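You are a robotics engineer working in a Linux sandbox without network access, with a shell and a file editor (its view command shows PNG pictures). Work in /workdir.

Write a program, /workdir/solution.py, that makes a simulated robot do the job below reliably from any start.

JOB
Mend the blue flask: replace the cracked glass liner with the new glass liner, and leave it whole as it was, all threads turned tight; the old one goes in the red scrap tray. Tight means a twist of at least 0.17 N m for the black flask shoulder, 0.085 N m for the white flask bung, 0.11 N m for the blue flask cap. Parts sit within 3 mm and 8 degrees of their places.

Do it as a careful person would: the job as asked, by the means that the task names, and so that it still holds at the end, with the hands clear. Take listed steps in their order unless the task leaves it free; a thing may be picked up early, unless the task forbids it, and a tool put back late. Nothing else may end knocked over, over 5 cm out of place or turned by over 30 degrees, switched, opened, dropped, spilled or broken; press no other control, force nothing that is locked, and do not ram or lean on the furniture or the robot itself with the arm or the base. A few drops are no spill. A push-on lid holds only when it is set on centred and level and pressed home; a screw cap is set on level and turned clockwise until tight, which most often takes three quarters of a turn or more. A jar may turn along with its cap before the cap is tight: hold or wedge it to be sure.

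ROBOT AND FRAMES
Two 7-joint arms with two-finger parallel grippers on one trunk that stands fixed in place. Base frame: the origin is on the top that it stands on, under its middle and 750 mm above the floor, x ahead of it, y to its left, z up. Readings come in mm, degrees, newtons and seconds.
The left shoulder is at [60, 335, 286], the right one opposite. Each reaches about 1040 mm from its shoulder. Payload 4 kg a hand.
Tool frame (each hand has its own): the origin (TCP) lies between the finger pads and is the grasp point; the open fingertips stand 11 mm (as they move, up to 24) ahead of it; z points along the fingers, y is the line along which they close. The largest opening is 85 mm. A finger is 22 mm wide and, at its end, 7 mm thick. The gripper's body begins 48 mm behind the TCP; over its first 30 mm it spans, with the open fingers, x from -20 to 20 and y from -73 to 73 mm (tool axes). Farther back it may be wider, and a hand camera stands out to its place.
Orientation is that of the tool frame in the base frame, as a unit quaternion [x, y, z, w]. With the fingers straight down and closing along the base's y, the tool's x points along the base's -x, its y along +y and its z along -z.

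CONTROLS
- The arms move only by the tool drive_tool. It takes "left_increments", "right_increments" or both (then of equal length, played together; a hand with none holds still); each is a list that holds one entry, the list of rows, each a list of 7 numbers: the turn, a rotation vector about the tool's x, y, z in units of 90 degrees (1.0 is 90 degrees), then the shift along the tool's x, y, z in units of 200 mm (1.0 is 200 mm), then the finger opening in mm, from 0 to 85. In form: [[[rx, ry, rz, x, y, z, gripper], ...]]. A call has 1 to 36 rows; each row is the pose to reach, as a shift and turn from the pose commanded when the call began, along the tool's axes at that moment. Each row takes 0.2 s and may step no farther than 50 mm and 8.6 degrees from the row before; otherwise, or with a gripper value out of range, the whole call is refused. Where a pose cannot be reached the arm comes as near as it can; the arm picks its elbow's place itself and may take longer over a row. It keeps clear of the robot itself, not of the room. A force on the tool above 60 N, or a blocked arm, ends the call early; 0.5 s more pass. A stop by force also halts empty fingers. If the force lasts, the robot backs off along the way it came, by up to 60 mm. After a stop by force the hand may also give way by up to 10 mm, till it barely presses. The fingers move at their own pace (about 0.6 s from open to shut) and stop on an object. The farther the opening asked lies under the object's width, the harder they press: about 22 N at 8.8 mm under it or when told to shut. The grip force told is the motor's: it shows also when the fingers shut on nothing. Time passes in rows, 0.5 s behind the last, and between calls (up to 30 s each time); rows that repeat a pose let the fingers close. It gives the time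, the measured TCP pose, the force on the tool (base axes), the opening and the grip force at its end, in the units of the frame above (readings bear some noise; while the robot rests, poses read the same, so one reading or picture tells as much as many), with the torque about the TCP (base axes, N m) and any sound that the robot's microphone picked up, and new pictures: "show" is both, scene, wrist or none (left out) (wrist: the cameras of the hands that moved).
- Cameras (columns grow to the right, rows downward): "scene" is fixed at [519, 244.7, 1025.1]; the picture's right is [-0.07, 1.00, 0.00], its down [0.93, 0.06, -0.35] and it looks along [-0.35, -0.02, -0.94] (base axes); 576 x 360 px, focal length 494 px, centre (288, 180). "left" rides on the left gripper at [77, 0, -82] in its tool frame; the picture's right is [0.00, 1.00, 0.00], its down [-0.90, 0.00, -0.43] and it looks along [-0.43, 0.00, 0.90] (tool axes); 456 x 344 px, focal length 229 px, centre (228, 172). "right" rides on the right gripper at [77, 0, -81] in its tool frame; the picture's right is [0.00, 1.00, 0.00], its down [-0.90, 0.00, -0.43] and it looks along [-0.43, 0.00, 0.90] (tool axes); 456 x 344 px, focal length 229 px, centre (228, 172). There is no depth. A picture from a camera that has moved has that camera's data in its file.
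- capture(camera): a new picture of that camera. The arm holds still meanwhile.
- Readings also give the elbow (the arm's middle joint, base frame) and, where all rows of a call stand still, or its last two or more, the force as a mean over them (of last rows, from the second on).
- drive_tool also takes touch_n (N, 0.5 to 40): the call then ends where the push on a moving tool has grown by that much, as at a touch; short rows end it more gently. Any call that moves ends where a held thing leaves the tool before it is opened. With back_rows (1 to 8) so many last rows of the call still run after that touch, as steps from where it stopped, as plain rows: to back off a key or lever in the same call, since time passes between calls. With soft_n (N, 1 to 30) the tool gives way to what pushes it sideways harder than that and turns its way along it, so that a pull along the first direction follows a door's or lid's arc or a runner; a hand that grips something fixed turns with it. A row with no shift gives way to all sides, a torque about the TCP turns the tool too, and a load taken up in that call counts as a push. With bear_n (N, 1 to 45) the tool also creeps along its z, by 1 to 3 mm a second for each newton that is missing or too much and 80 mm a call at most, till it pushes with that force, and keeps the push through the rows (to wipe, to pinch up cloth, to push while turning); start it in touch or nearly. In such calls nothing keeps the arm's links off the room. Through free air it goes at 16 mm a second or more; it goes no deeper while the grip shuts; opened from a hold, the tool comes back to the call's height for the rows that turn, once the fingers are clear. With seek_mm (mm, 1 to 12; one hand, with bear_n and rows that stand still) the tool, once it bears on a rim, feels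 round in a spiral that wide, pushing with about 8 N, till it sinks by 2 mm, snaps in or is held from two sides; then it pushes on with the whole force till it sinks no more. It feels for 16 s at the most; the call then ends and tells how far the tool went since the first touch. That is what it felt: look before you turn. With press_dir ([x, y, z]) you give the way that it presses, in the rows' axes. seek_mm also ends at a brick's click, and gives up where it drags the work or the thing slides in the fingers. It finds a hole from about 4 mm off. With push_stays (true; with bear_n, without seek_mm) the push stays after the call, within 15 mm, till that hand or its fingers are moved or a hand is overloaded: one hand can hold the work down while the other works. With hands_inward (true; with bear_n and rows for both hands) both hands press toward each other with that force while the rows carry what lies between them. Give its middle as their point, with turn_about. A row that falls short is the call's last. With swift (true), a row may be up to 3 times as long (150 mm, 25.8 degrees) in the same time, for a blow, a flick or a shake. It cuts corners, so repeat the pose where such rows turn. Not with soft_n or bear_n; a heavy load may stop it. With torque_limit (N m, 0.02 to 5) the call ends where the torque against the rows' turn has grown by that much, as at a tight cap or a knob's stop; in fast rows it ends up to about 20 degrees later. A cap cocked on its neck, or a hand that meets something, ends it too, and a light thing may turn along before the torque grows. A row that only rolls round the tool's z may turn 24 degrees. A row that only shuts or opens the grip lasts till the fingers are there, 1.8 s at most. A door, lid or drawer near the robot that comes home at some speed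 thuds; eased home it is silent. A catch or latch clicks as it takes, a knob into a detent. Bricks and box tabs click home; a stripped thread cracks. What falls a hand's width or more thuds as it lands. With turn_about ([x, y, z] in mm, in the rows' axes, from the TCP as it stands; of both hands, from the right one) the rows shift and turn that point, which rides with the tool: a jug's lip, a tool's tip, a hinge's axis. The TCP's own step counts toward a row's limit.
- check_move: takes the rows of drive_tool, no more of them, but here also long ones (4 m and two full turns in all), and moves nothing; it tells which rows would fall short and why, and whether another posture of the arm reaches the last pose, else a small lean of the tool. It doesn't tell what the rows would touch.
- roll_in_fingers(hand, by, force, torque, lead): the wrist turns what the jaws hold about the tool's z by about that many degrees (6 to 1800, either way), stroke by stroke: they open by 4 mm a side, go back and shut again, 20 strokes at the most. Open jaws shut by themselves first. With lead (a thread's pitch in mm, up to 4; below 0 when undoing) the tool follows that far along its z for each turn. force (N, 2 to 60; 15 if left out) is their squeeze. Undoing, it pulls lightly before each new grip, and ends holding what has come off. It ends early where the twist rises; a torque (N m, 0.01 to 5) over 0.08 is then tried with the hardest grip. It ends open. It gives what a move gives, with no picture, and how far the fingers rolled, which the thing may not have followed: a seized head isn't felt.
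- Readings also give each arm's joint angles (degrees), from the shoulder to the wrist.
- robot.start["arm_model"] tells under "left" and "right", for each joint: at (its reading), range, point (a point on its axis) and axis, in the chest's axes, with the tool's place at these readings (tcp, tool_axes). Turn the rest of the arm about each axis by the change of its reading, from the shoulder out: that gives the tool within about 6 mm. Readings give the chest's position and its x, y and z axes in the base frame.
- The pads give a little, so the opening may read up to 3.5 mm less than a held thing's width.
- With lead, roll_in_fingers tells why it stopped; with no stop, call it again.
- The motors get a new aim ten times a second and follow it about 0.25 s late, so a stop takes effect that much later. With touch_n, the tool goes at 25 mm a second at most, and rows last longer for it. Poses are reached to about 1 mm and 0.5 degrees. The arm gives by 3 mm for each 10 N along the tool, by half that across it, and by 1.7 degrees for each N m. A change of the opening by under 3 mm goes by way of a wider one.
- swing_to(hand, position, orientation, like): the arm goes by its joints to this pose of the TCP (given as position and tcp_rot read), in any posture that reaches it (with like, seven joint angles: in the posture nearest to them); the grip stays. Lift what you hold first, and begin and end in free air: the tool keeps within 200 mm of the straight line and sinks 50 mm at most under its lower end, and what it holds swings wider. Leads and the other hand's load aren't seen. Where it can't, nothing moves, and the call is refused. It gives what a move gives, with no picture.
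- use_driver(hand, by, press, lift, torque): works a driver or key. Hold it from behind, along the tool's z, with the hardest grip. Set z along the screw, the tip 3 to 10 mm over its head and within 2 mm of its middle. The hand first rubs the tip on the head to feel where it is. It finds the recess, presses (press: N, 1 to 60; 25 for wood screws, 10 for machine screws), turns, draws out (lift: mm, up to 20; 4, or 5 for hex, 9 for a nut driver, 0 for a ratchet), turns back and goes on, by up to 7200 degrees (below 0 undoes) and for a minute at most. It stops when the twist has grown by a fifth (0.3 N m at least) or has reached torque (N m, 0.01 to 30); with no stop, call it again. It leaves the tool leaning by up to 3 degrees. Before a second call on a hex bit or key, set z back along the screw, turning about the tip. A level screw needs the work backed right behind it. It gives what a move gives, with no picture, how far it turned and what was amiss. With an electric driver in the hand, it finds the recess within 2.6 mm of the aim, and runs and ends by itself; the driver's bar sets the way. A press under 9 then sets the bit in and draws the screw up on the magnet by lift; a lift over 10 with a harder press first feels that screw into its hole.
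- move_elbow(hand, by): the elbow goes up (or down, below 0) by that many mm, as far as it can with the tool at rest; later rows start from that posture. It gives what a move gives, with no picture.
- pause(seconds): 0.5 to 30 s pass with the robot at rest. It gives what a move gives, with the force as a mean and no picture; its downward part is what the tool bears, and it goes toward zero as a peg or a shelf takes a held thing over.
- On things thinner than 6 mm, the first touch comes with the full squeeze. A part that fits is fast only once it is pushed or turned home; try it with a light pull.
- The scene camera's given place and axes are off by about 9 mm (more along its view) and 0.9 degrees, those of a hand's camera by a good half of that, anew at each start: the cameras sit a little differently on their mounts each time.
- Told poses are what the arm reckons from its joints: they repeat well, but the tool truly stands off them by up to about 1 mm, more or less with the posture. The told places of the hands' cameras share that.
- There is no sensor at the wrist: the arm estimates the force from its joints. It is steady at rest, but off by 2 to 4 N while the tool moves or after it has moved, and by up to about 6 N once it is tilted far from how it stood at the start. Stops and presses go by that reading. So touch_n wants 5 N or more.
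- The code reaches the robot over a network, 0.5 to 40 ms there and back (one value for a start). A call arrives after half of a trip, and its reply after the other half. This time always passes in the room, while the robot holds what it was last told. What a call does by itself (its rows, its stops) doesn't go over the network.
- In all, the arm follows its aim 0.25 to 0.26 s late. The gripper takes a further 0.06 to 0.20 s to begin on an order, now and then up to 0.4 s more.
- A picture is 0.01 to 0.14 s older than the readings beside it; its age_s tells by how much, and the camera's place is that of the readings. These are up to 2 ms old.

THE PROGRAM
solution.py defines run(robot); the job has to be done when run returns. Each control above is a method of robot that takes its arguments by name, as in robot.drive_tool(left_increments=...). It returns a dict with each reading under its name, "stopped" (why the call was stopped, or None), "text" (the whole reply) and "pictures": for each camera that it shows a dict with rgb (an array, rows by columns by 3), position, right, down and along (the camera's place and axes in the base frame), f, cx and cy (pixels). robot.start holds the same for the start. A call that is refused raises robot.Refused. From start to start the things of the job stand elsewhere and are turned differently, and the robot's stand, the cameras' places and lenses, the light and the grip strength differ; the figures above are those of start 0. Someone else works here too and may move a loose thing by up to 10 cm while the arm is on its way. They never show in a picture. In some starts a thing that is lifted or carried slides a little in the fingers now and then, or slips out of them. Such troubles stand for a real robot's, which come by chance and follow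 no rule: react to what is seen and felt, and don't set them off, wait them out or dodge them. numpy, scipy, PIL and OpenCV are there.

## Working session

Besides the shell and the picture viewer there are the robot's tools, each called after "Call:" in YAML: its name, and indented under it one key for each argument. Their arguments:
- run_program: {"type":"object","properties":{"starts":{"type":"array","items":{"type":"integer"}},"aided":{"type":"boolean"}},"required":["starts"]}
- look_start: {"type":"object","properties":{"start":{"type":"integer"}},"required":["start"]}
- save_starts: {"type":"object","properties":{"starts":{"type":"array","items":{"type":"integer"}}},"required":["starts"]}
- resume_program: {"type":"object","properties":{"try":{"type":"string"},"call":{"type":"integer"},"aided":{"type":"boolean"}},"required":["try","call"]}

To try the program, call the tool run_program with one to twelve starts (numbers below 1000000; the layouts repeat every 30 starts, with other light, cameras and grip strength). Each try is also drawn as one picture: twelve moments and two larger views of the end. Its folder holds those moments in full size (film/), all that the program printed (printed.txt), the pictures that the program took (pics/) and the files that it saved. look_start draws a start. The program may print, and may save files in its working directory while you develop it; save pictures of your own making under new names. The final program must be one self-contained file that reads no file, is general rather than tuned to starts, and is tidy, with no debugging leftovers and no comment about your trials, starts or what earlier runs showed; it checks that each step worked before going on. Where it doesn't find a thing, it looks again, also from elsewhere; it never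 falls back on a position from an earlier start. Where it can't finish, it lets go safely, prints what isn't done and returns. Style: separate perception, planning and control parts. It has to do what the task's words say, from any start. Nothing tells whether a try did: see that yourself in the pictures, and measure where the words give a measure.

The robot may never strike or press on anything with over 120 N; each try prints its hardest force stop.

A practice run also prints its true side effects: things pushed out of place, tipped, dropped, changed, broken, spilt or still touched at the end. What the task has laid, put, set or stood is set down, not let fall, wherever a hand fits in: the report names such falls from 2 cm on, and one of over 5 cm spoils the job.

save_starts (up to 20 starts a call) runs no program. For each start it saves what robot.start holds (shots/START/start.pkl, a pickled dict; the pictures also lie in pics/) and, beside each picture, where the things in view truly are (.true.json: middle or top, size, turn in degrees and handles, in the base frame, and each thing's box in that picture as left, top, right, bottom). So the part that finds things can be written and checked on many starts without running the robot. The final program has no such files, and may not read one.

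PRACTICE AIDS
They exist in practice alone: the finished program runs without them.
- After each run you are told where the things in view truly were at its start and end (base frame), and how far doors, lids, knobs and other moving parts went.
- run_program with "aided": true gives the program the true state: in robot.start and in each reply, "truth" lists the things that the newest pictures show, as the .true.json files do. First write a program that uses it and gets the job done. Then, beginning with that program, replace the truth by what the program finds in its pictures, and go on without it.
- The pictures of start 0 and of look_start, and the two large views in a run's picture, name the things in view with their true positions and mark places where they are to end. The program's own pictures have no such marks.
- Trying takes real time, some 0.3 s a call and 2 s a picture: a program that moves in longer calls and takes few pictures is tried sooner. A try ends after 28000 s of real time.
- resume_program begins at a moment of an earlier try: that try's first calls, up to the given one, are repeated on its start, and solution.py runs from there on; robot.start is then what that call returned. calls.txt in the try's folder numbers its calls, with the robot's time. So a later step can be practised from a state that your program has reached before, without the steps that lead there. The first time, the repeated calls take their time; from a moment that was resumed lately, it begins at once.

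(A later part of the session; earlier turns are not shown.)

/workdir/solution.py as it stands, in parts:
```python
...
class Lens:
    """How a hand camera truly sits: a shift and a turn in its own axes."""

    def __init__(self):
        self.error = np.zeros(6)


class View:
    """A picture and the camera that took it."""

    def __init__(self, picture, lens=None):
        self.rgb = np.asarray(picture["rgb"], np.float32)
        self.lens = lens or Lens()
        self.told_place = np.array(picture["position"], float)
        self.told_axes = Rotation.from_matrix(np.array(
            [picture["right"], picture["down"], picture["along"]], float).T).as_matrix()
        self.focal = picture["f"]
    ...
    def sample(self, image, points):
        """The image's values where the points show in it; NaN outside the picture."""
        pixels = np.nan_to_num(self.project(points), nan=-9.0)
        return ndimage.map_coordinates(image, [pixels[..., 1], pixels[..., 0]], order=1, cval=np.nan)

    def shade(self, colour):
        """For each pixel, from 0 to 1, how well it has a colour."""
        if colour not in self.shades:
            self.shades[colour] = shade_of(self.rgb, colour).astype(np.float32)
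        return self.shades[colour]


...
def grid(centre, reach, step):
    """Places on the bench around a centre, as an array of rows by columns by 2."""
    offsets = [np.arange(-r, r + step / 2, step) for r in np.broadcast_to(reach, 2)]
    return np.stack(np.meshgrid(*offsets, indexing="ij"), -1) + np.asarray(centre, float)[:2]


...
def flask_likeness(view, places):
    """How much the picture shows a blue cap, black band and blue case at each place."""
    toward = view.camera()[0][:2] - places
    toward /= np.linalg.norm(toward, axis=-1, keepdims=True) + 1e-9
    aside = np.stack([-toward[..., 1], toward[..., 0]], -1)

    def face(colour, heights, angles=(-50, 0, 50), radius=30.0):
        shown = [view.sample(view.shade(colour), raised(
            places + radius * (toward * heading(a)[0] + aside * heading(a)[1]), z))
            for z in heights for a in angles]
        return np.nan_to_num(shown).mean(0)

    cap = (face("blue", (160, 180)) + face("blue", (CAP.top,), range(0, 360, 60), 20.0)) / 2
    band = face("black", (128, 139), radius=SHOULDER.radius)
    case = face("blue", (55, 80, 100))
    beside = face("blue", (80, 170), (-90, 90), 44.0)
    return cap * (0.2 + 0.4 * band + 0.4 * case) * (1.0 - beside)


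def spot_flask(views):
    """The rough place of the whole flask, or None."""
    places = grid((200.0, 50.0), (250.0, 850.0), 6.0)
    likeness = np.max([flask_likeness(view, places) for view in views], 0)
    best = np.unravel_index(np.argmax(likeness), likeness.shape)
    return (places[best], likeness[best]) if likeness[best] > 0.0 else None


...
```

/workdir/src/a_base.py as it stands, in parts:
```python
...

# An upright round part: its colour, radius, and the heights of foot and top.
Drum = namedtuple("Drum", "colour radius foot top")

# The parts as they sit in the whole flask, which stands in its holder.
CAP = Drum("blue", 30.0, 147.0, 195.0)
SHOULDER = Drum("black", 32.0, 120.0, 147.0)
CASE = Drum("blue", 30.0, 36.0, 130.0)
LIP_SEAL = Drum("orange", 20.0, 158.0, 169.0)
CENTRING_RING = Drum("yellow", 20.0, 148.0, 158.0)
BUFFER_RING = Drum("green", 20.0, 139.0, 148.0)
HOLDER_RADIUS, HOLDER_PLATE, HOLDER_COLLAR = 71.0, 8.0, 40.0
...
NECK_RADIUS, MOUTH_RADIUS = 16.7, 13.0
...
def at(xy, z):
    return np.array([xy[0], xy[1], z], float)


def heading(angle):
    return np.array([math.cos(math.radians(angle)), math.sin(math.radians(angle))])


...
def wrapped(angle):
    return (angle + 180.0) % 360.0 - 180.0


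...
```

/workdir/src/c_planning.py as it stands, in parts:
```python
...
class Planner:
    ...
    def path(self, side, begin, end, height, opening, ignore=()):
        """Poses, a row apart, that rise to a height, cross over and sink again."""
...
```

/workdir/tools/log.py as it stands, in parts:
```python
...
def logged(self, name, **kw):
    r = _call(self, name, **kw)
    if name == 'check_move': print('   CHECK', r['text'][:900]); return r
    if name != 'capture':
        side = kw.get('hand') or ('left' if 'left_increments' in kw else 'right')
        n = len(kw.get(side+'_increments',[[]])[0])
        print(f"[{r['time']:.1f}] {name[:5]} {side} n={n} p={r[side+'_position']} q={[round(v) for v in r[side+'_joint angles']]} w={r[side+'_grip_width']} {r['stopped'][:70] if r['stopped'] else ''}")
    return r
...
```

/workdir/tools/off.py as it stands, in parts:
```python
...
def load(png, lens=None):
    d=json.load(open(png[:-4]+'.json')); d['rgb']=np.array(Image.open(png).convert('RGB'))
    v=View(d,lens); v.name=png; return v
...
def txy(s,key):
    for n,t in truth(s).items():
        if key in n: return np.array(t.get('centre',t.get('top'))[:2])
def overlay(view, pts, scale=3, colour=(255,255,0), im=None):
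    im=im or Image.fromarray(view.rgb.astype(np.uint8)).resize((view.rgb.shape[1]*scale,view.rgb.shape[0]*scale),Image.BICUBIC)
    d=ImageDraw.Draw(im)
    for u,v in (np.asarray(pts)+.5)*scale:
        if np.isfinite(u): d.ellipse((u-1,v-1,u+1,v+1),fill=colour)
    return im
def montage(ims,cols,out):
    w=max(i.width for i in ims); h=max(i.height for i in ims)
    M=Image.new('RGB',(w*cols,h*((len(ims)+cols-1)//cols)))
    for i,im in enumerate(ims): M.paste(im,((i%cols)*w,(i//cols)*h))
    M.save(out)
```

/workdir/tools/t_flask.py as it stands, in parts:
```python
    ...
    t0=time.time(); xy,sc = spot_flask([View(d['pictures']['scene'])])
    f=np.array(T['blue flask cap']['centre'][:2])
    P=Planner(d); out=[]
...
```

View /workdir/view/a.png

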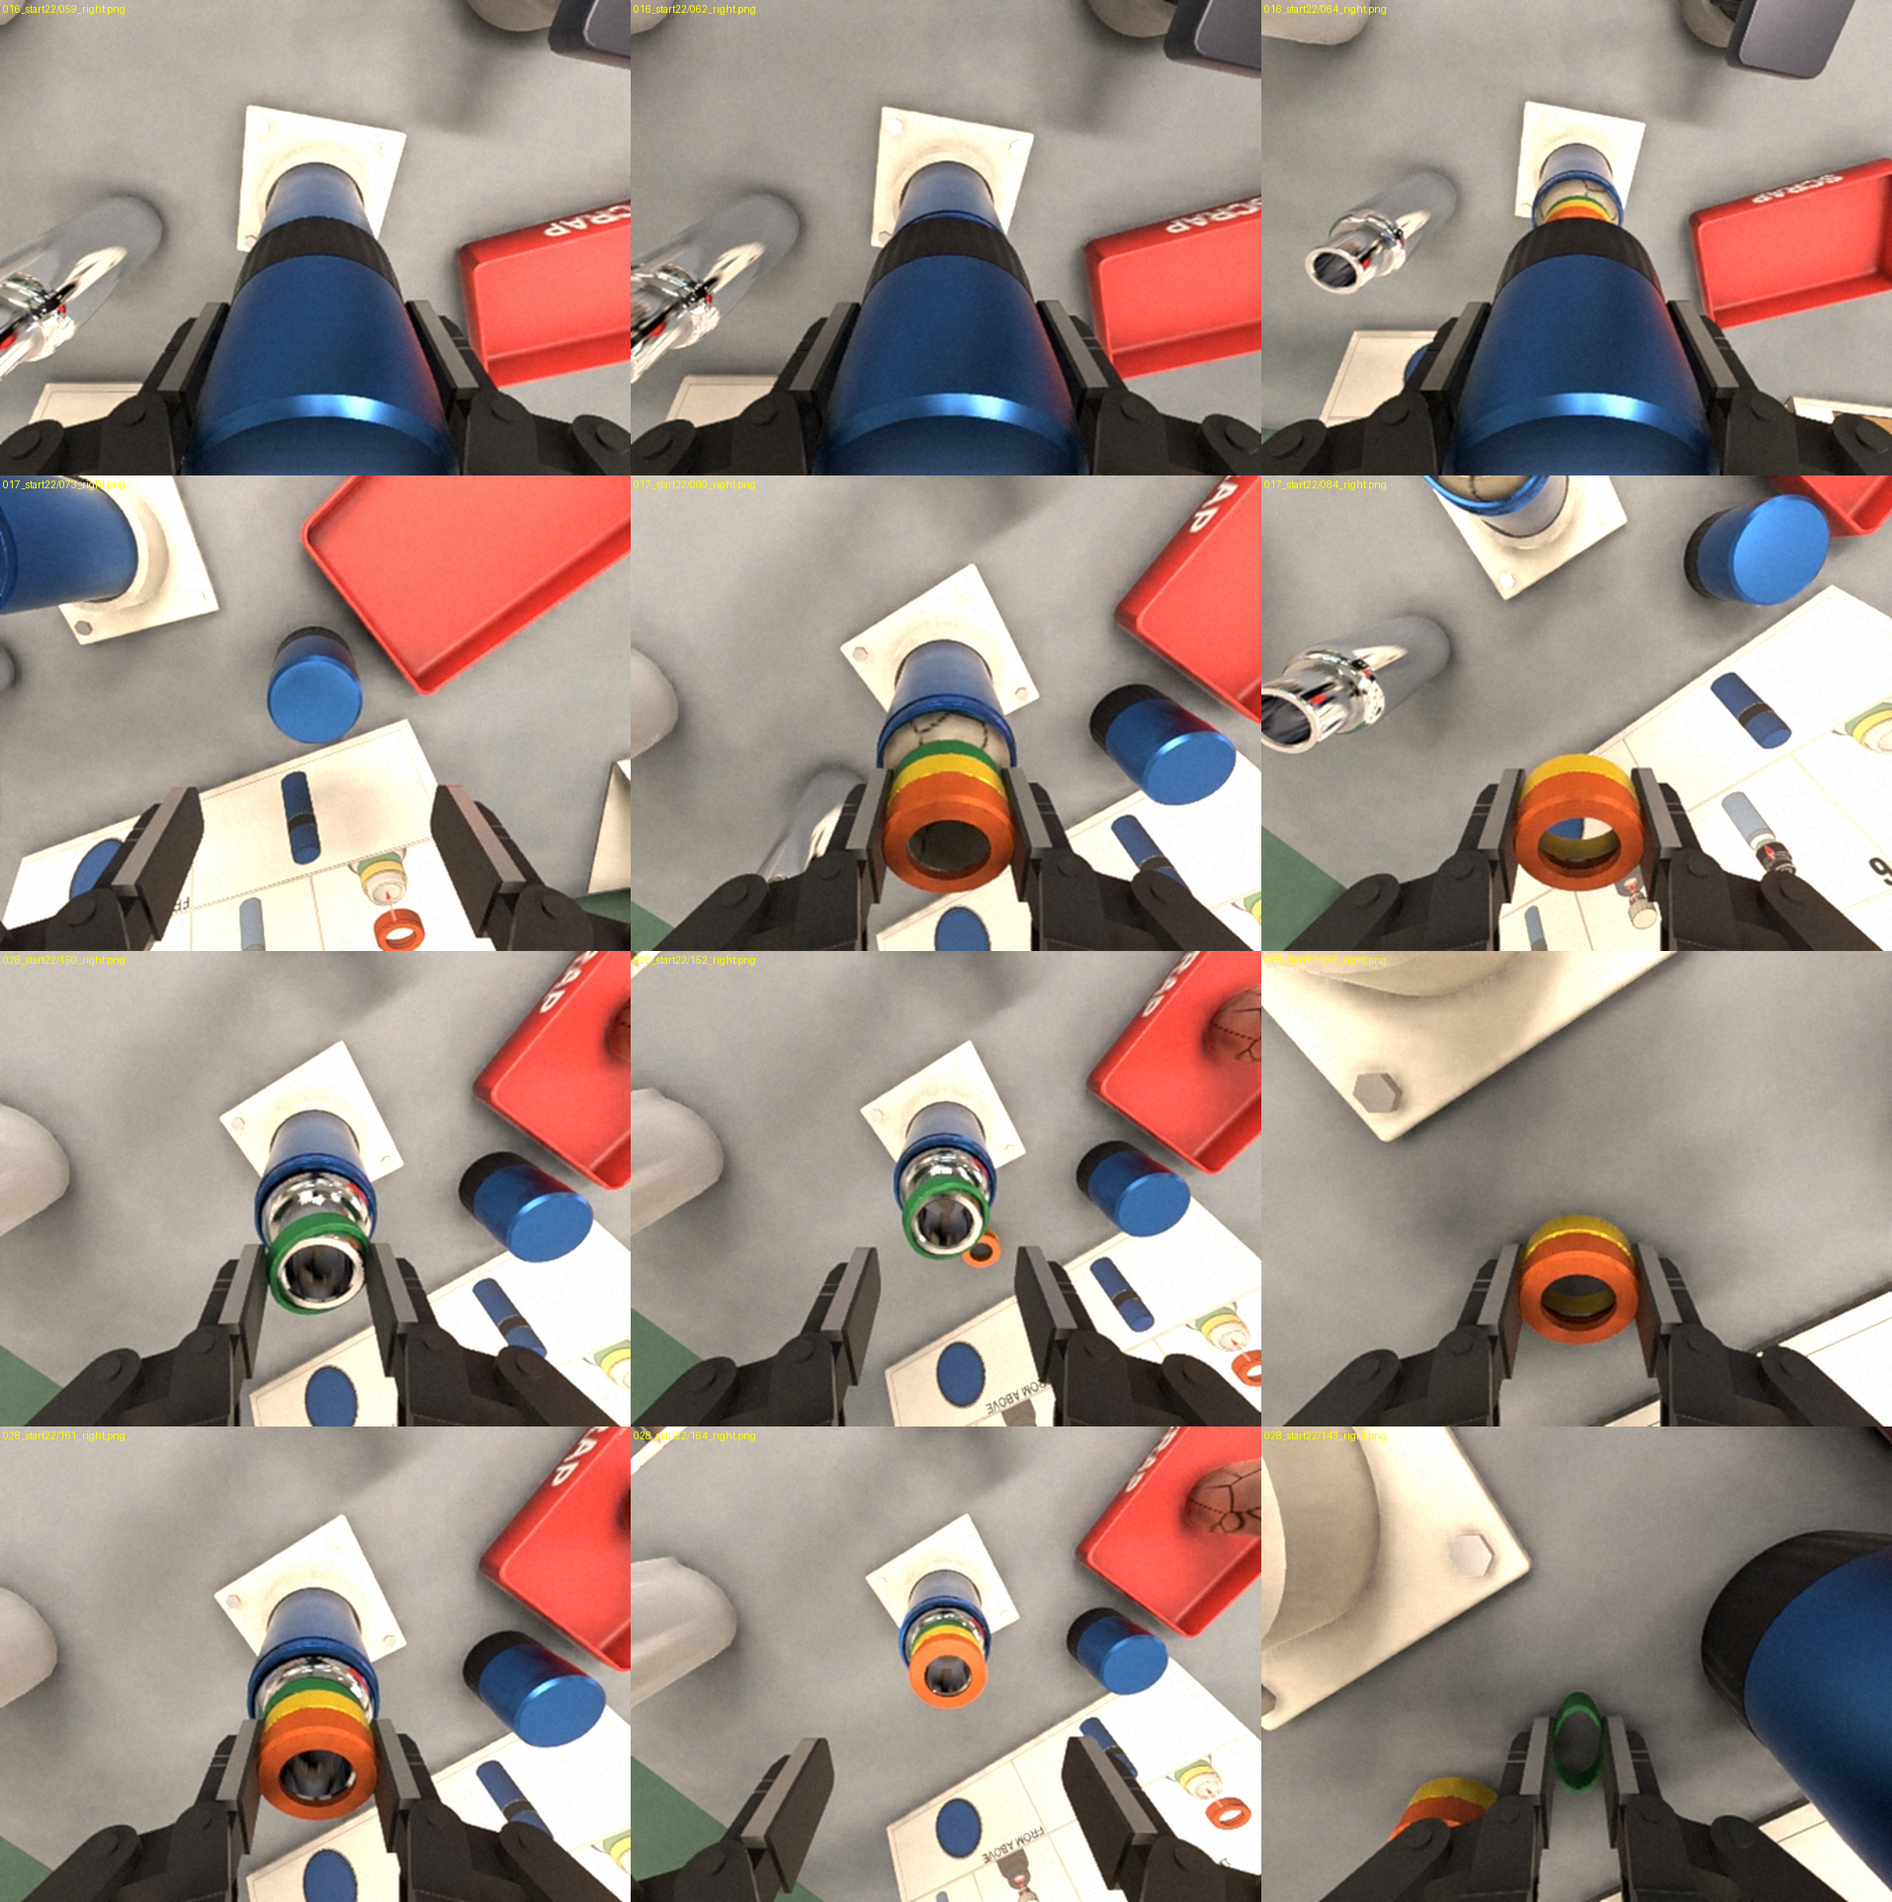

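```bash
cd /workdir && python3 - <<'E'
import re
s=open('src/a_base.py').read()
s=s.replace('''# An upright round part: its colour, radius, and the heights of foot and top.
Drum = namedtuple("Drum", "colour radius foot top")''','''# An upright round part: its colour, its radius and that of its bore, the
# heights of its foot and top, and the bevel of its top edge.
Drum = namedtuple("Drum", "colour radius bore foot top bevel", defaults=(0.0,))''')
s=s.replace('''CAP = Drum("blue", 30.0, 147.0, 195.0)
SHOULDER = Drum("black", 32.0, 120.0, 147.0)
CASE = Drum("blue", 30.0, 36.0, 130.0)
LIP_SEAL = Drum("orange", 20.0, 158.0, 169.0)
CENTRING_RING = Drum("yellow", 20.0, 148.0, 158.0)
BUFFER_RING = Drum("green", 20.0, 139.0, 148.0)''','''CAP = Drum("blue", 30.0, 0.0, 147.0, 195.0, 2.5)
SHOULDER = Drum("black", 32.0, 0.0, 120.0, 147.0)
CASE = Drum("blue", 30.0, 27.5, 40.0, 130.0)
LIP_SEAL = Drum("orange", 20.0, 13.0, 158.0, 169.0)
CENTRING_RING = Drum("yellow", 20.0, 17.0, 148.0, 158.0)
BUFFER_RING = Drum("green", 20.0, 17.0, 139.0, 148.0)''')
open('src/a_base.py','w').write(s)
E
cat > src/b_perception.py <<'E'
# ----------------------------------------------------------------------------
# Perception
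# ----------------------------------------------------------------------------

# Hue, its tolerance and the least saturation of the coloured parts.
PAINTS = {"red": (2.0, 9.0, 0.40), "orange": (21.0, 10.0, 0.42), "yellow": (45.0, 12.0, 0.42),
          "green": (130.0, 35.0, 0.25), "blue": (213.0, 28.0, 0.32)}
# How far a hand camera may sit off its told place: shifts, then turns.
MOUNT_PLAY = np.array([3.0, 3.0, 4.0, 0.5, 0.5, 0.5])


class Lens:
    """How a hand camera truly sits: a shift and a turn in its own axes."""

    def __init__(self):
        self.error = np.zeros(6)


class View:
    """A picture and the camera that took it."""

    def __init__(self, picture, lens=None):
        self.rgb = balanced(np.asarray(picture["rgb"], np.float32))
        self.lens = lens or Lens()
        self.told_place = np.array(picture["position"], float)
        self.told_axes = Rotation.from_matrix(np.array(
            [picture["right"], picture["down"], picture["along"]], float).T).as_matrix()
        self.focal = picture["f"]
        self.centre = np.array([picture["cx"], picture["cy"]]) - 0.5
        self.shades = {}

    def camera(self, error=None):
        error = self.lens.error if error is None else error
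        turn = Rotation.from_rotvec(error[3:], degrees=True).as_matrix()
        return self.told_place + self.told_axes @ error[:3], self.told_axes @ turn

    def project(self, points, error=None):
        place, axes = self.camera(error)
        local = (np.asarray(points, float) - place) @ axes
        depth = np.where(local[..., 2:] > 1.0, local[..., 2:], np.nan)
        return self.centre + self.focal * local[..., :2] / depth

    def sample(self, image, points):
        """The image's values where the points show in it; NaN outside the picture."""
        return picked(image, self.project(points))

    def shade(self, colour):
        """For each pixel, from 0 to 1, how well it has a colour."""
        if colour not in self.shades:
            self.shades[colour] = shade_of(self.rgb, colour).astype(np.float32)
        return self.shades[colour]


def picked(image, pixels):
    pixels = np.nan_to_num(pixels, nan=-9.0)
    return ndimage.map_coordinates(image, [pixels[..., 1], pixels[..., 0]], order=1, cval=np.nan)


def ramp(values, low, high):
    return np.clip((values - low) / (high - low), 0.0, 1.0)


def balanced(rgb):
    """The picture without its colour cast, going by its greyish pixels."""
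    most, least = rgb.max(-1), rgb.min(-1)
    grey = rgb[(most > 50.0) & (most < 215.0) & (least > 0.68 * most)]
    if len(grey) < 500:
        return rgb
    return (rgb / np.median(grey / grey.mean(1, keepdims=True), 0)).astype(np.float32)


def shade_of(rgb, colour):
    hue, _, value = np.moveaxis(cv2.cvtColor(rgb, cv2.COLOR_RGB2HSV), -1, 0)
    saturation = np.ptp(rgb, axis=-1) / (value + 10.0)
    if colour == "black":
        return ramp(value, 75.0, 45.0) * ramp(saturation, 0.4, 0.25)
    middle, tolerance, least = PAINTS[colour]
    return (ramp(np.abs(wrapped(hue - middle)), 1.3 * tolerance, 0.8 * tolerance)
            * ramp(saturation, least - 0.08, least + 0.08))


def grid(centre, reach, step):
    """Places on the bench around a centre, as an array of rows by columns by 2."""
    offsets = [step * np.arange(-(r // step), r // step + 1) for r in np.broadcast_to(reach, 2)]
    return np.stack(np.meshgrid(*offsets, indexing="ij"), -1) + np.asarray(centre, float)[:2]


def raised(places, z):
    return np.concatenate([places, np.full(places.shape[:-1] + (1,), float(z))], -1)


def peak(places, scores):
    best = np.unravel_index(np.argmax(scores), scores.shape)
    return places[best], float(scores[best])


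def coloured(view, colour, places, radius, heights, angles=(-50, -25, 0, 25, 50)):
    """The share of a colour on arcs round each place; angles count from the camera's side."""
    toward = view.camera()[0][:2] - places
    toward = toward / (np.linalg.norm(toward, axis=-1, keepdims=True) + 1e-9)
    aside = np.stack([-toward[..., 1], toward[..., 0]], -1)
    shown = [view.sample(view.shade(colour), raised(
        places + radius * (toward * heading(a)[0] + aside * heading(a)[1]), z))
        for z in heights for a in angles]
    return np.nan_to_num(shown).mean(0)


def drum_likeness(view, drum, places):
    """How much the picture shows a part at each place: its colour, and none around it."""
    all_round = range(0, 360, 30)
    face = (drum.radius + drum.bore) / 2 if drum.bore else drum.radius - 7.0
    top = coloured(view, drum.colour, places, face, [drum.top], all_round)
    side = coloured(view, drum.colour, places, drum.radius, [(drum.foot + 3 * drum.top) / 4])
    around = coloured(view, drum.colour, places, 1.3 * drum.radius, [drum.top], range(90, 271, 30))
    return (0.7 * top + 0.3 * side) * (1.0 - around)


def flask_likeness(view, places):
    """How much the picture shows a blue cap, black band and blue case at each place."""
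    band = coloured(view, "black", places, SHOULDER.radius, (128, 139), (-50, 0, 50))
    case = coloured(view, "blue", places, CASE.radius, (55, 80, 100), (-50, 0, 50))
    return drum_likeness(view, CAP, places) * (0.3 + 0.35 * band + 0.35 * case)


def spot_flask(views):
    """The rough place of the whole flask, or None."""
    places = grid((200.0, 50.0), (250.0, 850.0), 6.0)
    place, likeness = peak(places, sum(flask_likeness(view, places) for view in views))
    return place if likeness > 0.2 else None


def outline(view, drum, xy, count=80):
    """A part's silhouette: points relative to its axis, and outward normals in the picture."""
    circle = np.array([heading(angle) for angle in np.arange(0.0, 360.0, 4.0)])
    points = np.vstack([raised(circle * radius, z) for radius, z in (
        (drum.radius, drum.foot), (drum.radius, drum.top - drum.bevel),
        (drum.radius - drum.bevel, drum.top))])
    pixels = view.project(points + at(xy, 0.0))
    if np.isnan(pixels).any():
        return np.zeros((0, 3)), np.zeros((0, 2))
    hull = cv2.convexHull(pixels.astype(np.float32), returnPoints=False)[:, 0]
    hull = np.append(hull, hull[0])
    sides = np.diff(pixels[hull], axis=0)
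    marks = np.concatenate([[0.0], np.cumsum(np.linalg.norm(sides, axis=1))])
    stops = np.linspace(0.0, marks[-1], count, endpoint=False)
    along = sides[np.searchsorted(marks, stops, side="right") - 1]
    return (np.stack([np.interp(stops, marks, column) for column in points[hull].T], 1),
            np.stack([along[:, 1], -along[:, 0]], 1) / np.linalg.norm(along, axis=1, keepdims=True))


def edges(view, drum, xy, reach):
    """Where a part's colour ends near its expected outline: (points, normals, pixels)."""
    points, normals = outline(view, drum, xy)
    steps = np.arange(-reach - 3.0, reach + 3.1, 0.5)
    expected = view.project(points + at(xy, 0.0))
    track = expected[:, None] + steps[:, None] * normals[:, None]
    rgb = np.stack([picked(view.rgb[..., channel], track) for channel in range(3)], -1)
    shade, black = (picked(view.shade(colour), track) for colour in (drum.colour, "black"))
    slope = np.linalg.norm(np.gradient(rgb, axis=1), axis=-1)[:, 6:-6]
    ending = np.nan_to_num((shade[:, :-12] - shade[:, 12:]) * (1.0 - black[:, 12:]))
    rows = np.arange(len(points))
    best = np.argmax(np.nan_to_num(slope) * (ending > 0.5), axis=1).clip(1, slope.shape[1] - 2)
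    before, middle, after = (slope[rows, best + k] for k in (-1, 0, 1))
    found = (ending[rows, best] > 0.5) & (middle > before) & (middle >= after)
    between = (after - before)[found] / (4 * middle - 2 * before - 2 * after)[found]
    shift = steps[6:-6][best[found]] + 0.5 * between
    return points[found], normals[found], expected[found] + shift[:, None] * normals[found]


def fit_outline(views, drum, xy, calibrate=False):
    """(xy, the share of the outline that fits).  It can correct the views' lens as well."""
    lens, share = views[0].lens, 0.0
    for reach in (14.0, 8.0, 4.0, 3.0) if calibrate else (7.0, 3.0, 3.0):
        found = [edges(view, drum, xy, reach) for view in views]
        if sum(len(points) for points, _, _ in found) < 12:
            return xy, 0.0

        def misses(values):
            error = values[2:] if calibrate else None
            return np.concatenate([
                ((view.project(points + at(values, 0.0), error) - pixels) * normals).sum(1)
                for view, (points, normals, pixels) in zip(views, found)])

        def cost(values):
            robust = np.log1p((misses(values) / (0.2 * reach)) ** 2) ** 0.5 * np.sign(misses(values))
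            return np.append(robust, 2.0 * values[2:] / MOUNT_PLAY if calibrate else [])

        values = optimize.least_squares(cost, np.append(xy, lens.error if calibrate else [])).x
        xy, share = values[:2], np.sum(np.abs(misses(values)) < 1.2) / (80.0 * len(views))
        if calibrate:
            lens.error = values[2:]
    return xy, float(share)


def locate(views, drum, around, reach):
    """The exact place of a coloured part near a place, or None."""
    places = grid(around, reach, 1.5 if drum.bore else 4.0)
    xy, likeness = peak(places, sum(drum_likeness(view, drum, places) for view in views))
    if likeness < 0.4:
        return None
    xy, share = fit_outline(views, drum, xy)
    return xy if share > 0.3 else None


def mouth_likeness(view, places, top):
    """How much the picture shows a liner's mouth, a light ring round a hole, at each place."""
    step = places[1, 0, 0] - places[0, 0, 0]
    light = view.sample(np.log(view.rgb.mean(-1) + 25.0), raised(places, top))
    slopes = np.nan_to_num([ndimage.gaussian_filter(light, 0.7 / step, order=order) / step
                            for order in ((1, 0), (0, 1))])
    x, y = (slopes / np.hypot(np.hypot(*slopes), 0.05)).astype(np.float32)
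    offsets = grid((0.0, 0.0), NECK_RADIUS + 3.0, step)
    radius = np.linalg.norm(offsets, axis=-1)
    u, v = np.moveaxis(offsets, -1, 0) / np.maximum(radius, step)

    def on_circle(size, *terms):
        weights = np.exp(-0.5 * ((radius - size) / 0.6) ** 2)
        return sum(cv2.filter2D(field, -1, (kernel * weights / weights.sum()).astype(np.float32),
                                borderType=cv2.BORDER_CONSTANT) for field, kernel in terms)

    def edge_on(size):
        return on_circle(size, (x * x - y * y, u * u - v * v), (x * y, 4 * u * v))

    brighter = on_circle(MOUTH_RADIUS, (x, u), (y, v))
    return (edge_on(MOUTH_RADIUS) + edge_on(NECK_RADIUS) + brighter) / 3.0
E
cat > tools/t_cal.py <<'E'
import sys,time; sys.path.insert(0,'/workdir/tools')
from off import *
bad=0
for s in range(30):
    xy=spot_flask([load(f'/workdir/shots/{s}/pics/000_scene.png')])
    print(s, None if xy is None else (xy-txy(s,'flask cap')).round(), end='; ')
print()
for run in sorted(glob.glob('/workdir/runs/030_*')):
    s=int(run.split('start')[1]); F=txy(s,'flask cap')
    for side in ('left','right'):
        lens=Lens(); vs=[load(f,lens) for f in sorted(glob.glob(f'{run}/pics/*_{side}.png')) if '000_' not in f]
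        if not vs: continue
        t=time.time()
        P=grid(F+[30,-20],100,4.); xy,l=peak(P,sum(drum_likeness(v,CAP,P) for v in vs[:3]))
        xy3,sh3=fit_outline(vs[:3],CAP,xy,True); e3=lens.error.copy()
        xy6,sh=fit_outline(vs,CAP,xy3,True)
        print(s,side,len(vs),'coarse',(xy-F).round(1),round(l,2),'3:',(xy3-F).round(2),round(sh3,2),e3.round(2),'6:',(xy6-F).round(2),round(sh,2),lens.error.round(2),round(time.time()-t,1))
        print('    single:',[ (fit_outline([v],CAP,xy6)[0]-xy6).round(1).tolist() for v in vs])
        if s==1 and side=='left':
            ims=[]
            for v in vs:
                p,n,px=edges(v,CAP,xy6,3.); im=overlay(v,v.project(outline(v,CAP,xy6)[0]+at(xy6,0)),5,(255,0,0)); im=overlay(v,px,5,im=im)
                c=(v.project(at(xy6,175))*5).astype(int); ims.append(im.crop((c[0]-320,c[1]-380,c[0]+320,c[1]+380)))
            montage(ims,3,'/workdir/view/a.png')
E
python3 tools/t_cal.py
```

```text
0 [ -5. -12.]; 1 [ 9. -6.]; 2 [ 13. -30.]; 3 [-17.  -2.]; 4 [-5.  0.]; 5 [-17.  34.]; 6 [-39.  30.]; 7 [13. 36.]; 8 [-23. -24.]; 9 [ -5. -26.]; 10 [ 1. 30.]; 11 [ 31. -60.]; 12 [-5. -6.]; 13 [ 7. 10.]; 14 [-11. -12.]; 15 [ 19. -12.]; 16 [ 7. 22.]; 17 [13.  0.]; 18 [19.  6.]; 19 [-23.  28.]; 20 [13. -4.]; 21 [-23.   4.]; 22 [13.  0.]; 23 [ 1. -8.]; 24 [-11.  12.]; 25 [-5. 28.]; 26 [-35.   0.]; 27 [1. 0.]; 28 [13.  8.]; 29 [ -5. -10.]; 
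0 left 3 coarse [-2. -4.] 1.75 3: [0.85 0.34] 0.51 [  1.22  -3.03 -15.16   0.63   0.24   0.07] 6: [0.77 0.35] 0.51 [  1.08  -2.92 -14.8    0.64   0.28   0.1 ] 0.5
    single: [[0.6, -0.1], [-0.7, -0.2], [-1.2, 0.1]]
0 right 3 coarse [-2.  0.] 2.9 3: [1.45 4.73] 0.65 [-0.62  0.47 -6.48  0.12 -0.12 -0.02] 6: [1.43 4.78] 0.66 [-0.59  0.57 -6.57  0.13 -0.12 -0.02] 0.3
    single: [[-0.2, -0.2], [0.2, 0.4], [-0.1, -0.1]]
1 left 6 coarse [2. 0.] 2.68 3: [-0.35 -0.46] 0.53 [-0.84  2.16 -9.87  0.19  0.    0.02] 6: [ 0.53 -2.11] 0.38 [-0.58 -3.06  5.4  -0.66 -0.19 -0.38] 0.7
    single: [[-3.0, 0.9], [1.2, -1.5], [0.0, 4.3], [-0.0, -0.2], [-0.0, 0.1], [-0.1, -0.1]]
1 right 6 coarse [-2.  0.] 2.15 3: [ 0.83 -3.  ] 0.54 [ 2.73 -0.75 -9.03  0.49  0.44  0.11] 6: [-1.49 -1.8 ] 0.44 [ 6.62 -4.89 -2.62 -0.06 -0.37 -0.37] 0.8
    single: [[4.2, -1.8], [1.3, 1.2], [0.0, -0.4], [-0.0, -0.0], [-0.4, -0.4], [-0.5, 0.4]]
16 left 6 coarse [2. 0.] 2.3 3: [ 0.67 -3.28] 0.52 [-4.27 -1.02 -5.87  0.59 -0.56 -0.1 ] 6: [ 0.55 -1.25] 0.51 [-3.66 -7.91  3.28 -0.93 -0.51 -0.18] 0.8
    single: [[-0.3, 0.6], [-0.7, -2.0], [0.1, 0.1], [-0.1, 0.0], [-0.1, 0.4], [0.7, -0.3]]
16 right 6 coarse [2. 0.] 2.16 3: [ 1.53 -1.24] 0.45 [ -1.39  -0.54 -15.35   0.27  -0.15  -0.02] 6: [ 1.52 -1.54] 0.45 [ -1.51  -5.58 -15.19  -0.74  -0.2    0.07] 0.9
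    single: [[0.4, -2.0], [-0.3, 0.7], [-0.5, 0.1], [0.9, 0.0], [0.0, -1.0], [0.1, 0.1]]
20 left 6 coarse [2. 4.] 2.25 3: [ 2.16 -1.89] 0.55 [  2.31   4.15 -14.79  -0.05  -0.46  -0.33] 6: [ 1.75 -1.82] 0.42 [ -1.39   3.64 -13.27  -0.2    0.11  -0.4 ] 0.6
    single: [[-0.2, 0.4], [2.6, 1.1], [-0.4, 0.1], [0.2, -0.7], [-0.3, -0.0], [0.4, -0.5]]
20 right 6 coarse [2. 0.] 2.18 3: [1.35 0.41] 0.42 [-3.600e+00  1.700e-01 -1.227e+01  1.600e-01 -3.500e-01 -1.000e-02] 6: [0.12 0.77] 0.36 [-3.63 -5.15 -7.14 -0.42 -0.14  0.05] 0.8
    single: [[0.0, -3.5], [4.5, -0.4], [-0.2, 0.5], [0.0, -0.0], [-0.1, -0.1], [0.2, 0.2]]
```

View /workdir/view/a.png

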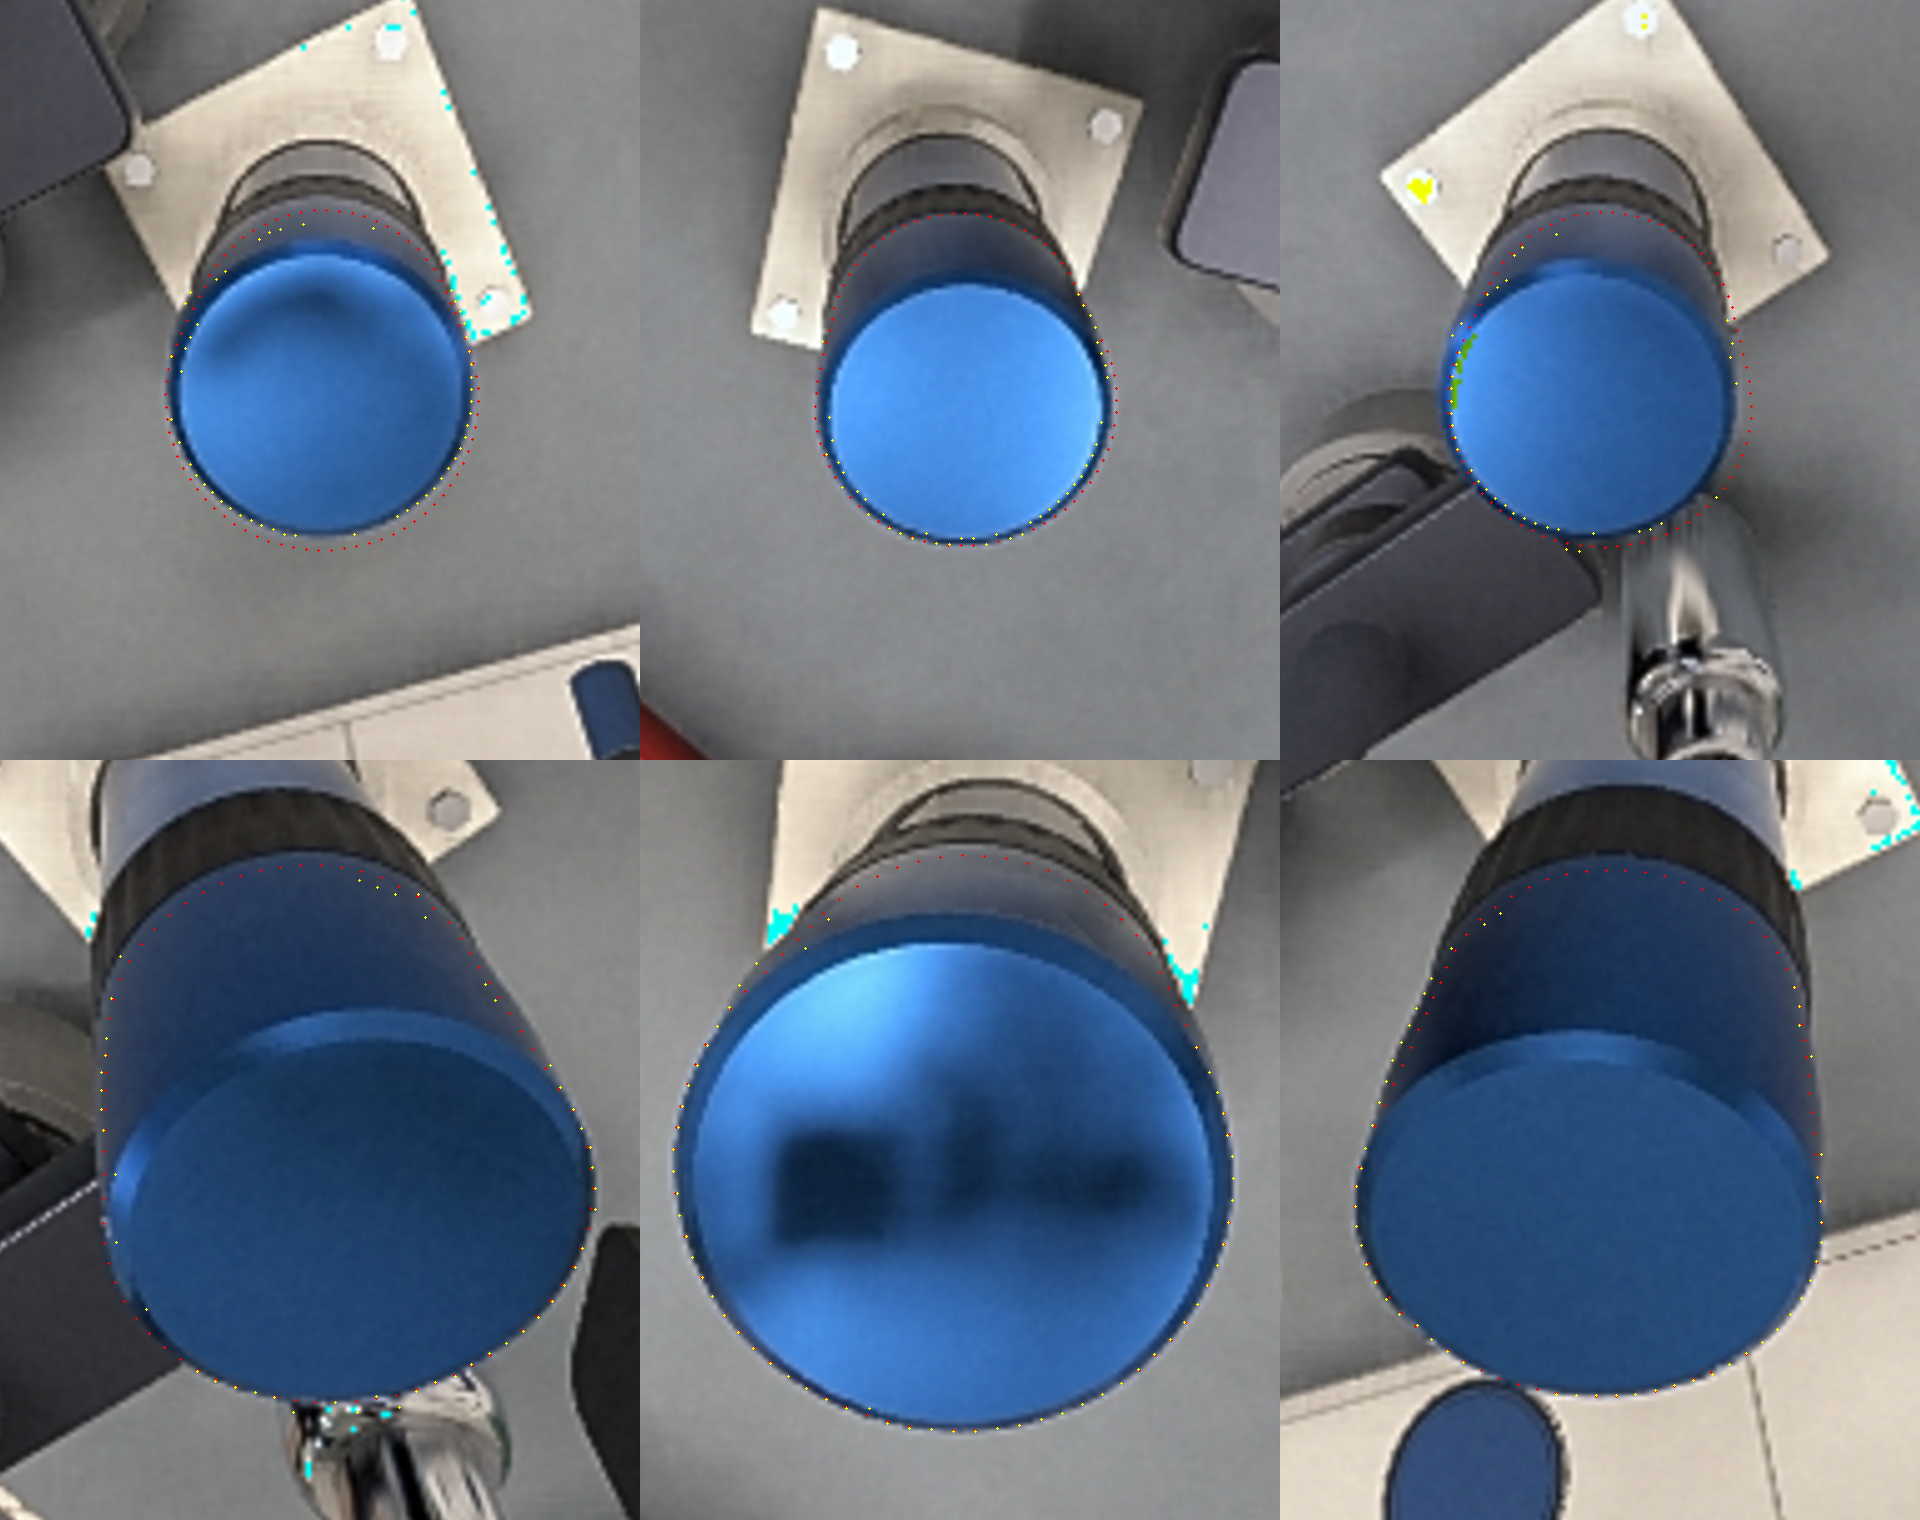

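```bash
cd /workdir && python3 - <<'E'
s=open('src/b_perception.py').read()
old=s[s.index('    slope = np.linalg.norm(np.gradient(rgb, axis=1)'):s.index('def fit_outline')]
new='''    slope = np.linalg.norm(np.gradient(rgb, axis=1), axis=-1)[:, 6:-6]
    inside, outside = shade[:, 2:-10], np.maximum(shade[:, 9:-3], shade[:, 12:])
    ending = np.nan_to_num((inside - outside) * (1.0 - black[:, 12:])) > 0.6
    rows = np.arange(len(points))
    best = np.argmax(np.nan_to_num(slope) * ending, axis=1).clip(1, slope.shape[1] - 2)
    before, middle, after = (slope[rows, best + k] for k in (-1, 0, 1))
    found = ending[rows, best] & (middle > before) & (middle >= after) & (middle > 4.0)
    between = (after - before)[found] / (4 * middle - 2 * before - 2 * after)[found]
    shift = steps[6:-6][best[found]] + 0.5 * between
    return points[found], normals[found], expected[found] + shift[:, None] * normals[found]


'''
s=s.replace(old,new)
s=s.replace("return (rgb / np.median(grey / grey.mean(1, keepdims=True), 0)).astype(np.float32)","return (rgb / np.median(grey / grey.mean(1, keepdims=True), 0)).clip(0, 255).astype(np.float32)")
open('src/b_perception.py','w').write(s)
E
sed -i 's/^for s in range(30):/for s in range(0):/' tools/t_cal.py; python3 tools/t_cal.py
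```

```text
0 left 3 coarse [-2. -4.] 1.74 3: [ 0.57 -0.19] 0.55 [  1.75  -3.72 -13.2    0.56   0.21   0.02] 6: [ 0.55 -0.12] 0.53 [  1.73  -3.73 -13.34   0.56   0.22   0.03] 0.3
    single: [[0.1, -0.0], [-0.2, -0.1], [-0.5, 0.6]]
0 right 3 coarse [-2.  0.] 2.9 3: [1.81 5.37] 0.59 [-0.46  0.4  -7.38  0.13 -0.16 -0.05] 6: [1.78 5.46] 0.58 [-0.43  0.48 -7.38  0.14 -0.18 -0.05] 0.3
    single: [[-0.1, -0.2], [0.2, 0.4], [-0.0, -0.1]]
1 left 6 coarse [2. 0.] 2.68 3: [-0.66 -0.86] 0.49 [-0.47  0.98  0.51 -0.05 -0.02  0.01] 6: [ 0.2  -2.11] 0.39 [-1.06 -2.95  5.71 -0.67  0.08  0.23] 0.6
    single: [[-2.1, 1.8], [-0.1, -0.2], [-0.3, 2.5], [0.0, -0.8], [0.0, 0.0], [0.1, -0.1]]
1 right 6 coarse [-2.  0.] 2.15 3: [ 0.15 -2.67] 0.53 [ 3.37 -1.64 -7.98  0.41  0.33  0.02] 6: [-1.86 -1.69] 0.38 [ 6.45 -5.15 -3.77 -0.   -0.25 -0.26] 0.6
    single: [[2.8, -2.5], [2.2, 1.5], [-0.3, -0.8], [0.0, -0.0], [-0.1, -0.2], [-0.4, 0.3]]
16 left 6 coarse [2. 0.] 2.3 3: [ 0.6  -1.77] 0.58 [-3.97 -2.29 -1.19  0.35 -0.52 -0.09] 6: [ 0.5  -1.13] 0.5 [-3.65 -7.48  3.68 -0.85 -0.5  -0.15] 0.5
    single: [[-0.2, 0.5], [-0.3, -0.6], [0.1, -0.0], [-0.1, 0.0], [-0.1, 0.4], [0.8, -0.3]]
16 right 6 coarse [2. 0.] 2.16 3: [ 1.48 -1.21] 0.51 [ -1.24  -0.69 -16.19   0.27  -0.17  -0.03] 6: [ 1.76 -1.65] 0.47 [ -2.31  -5.99 -15.73  -0.79   0.03  -0.  ] 0.6
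    single: [[0.3, 0.1], [-0.1, 0.6], [-0.9, 0.4], [0.6, -0.1], [0.1, -1.2], [0.0, 0.0]]
20 left 6 coarse [2. 4.] 2.25 3: [ 0.66 -3.29] 0.55 [ -0.64   3.84 -17.08  -0.16  -0.12  -0.02] 6: [ 1.7  -2.62] 0.39 [ -0.44   3.18 -14.22  -0.34  -0.11  -0.42] 0.5
    single: [[-0.0, 0.2], [-0.6, 0.3], [-0.6, 0.3], [0.1, -2.2], [-0.1, -0.0], [0.3, -0.3]]
20 right 6 coarse [2. 0.] 2.18 3: [ 1.78 -0.07] 0.45 [-3.   -0.49 -8.46  0.11 -0.27  0.  ] 6: [0.23 0.78] 0.4 [-3.85 -4.98 -6.88 -0.39 -0.04  0.15] 0.5
    single: [[0.1, -3.2], [4.3, -0.7], [-0.1, 0.8], [-0.0, -0.0], [-0.2, -0.1], [0.1, 0.2]]
```

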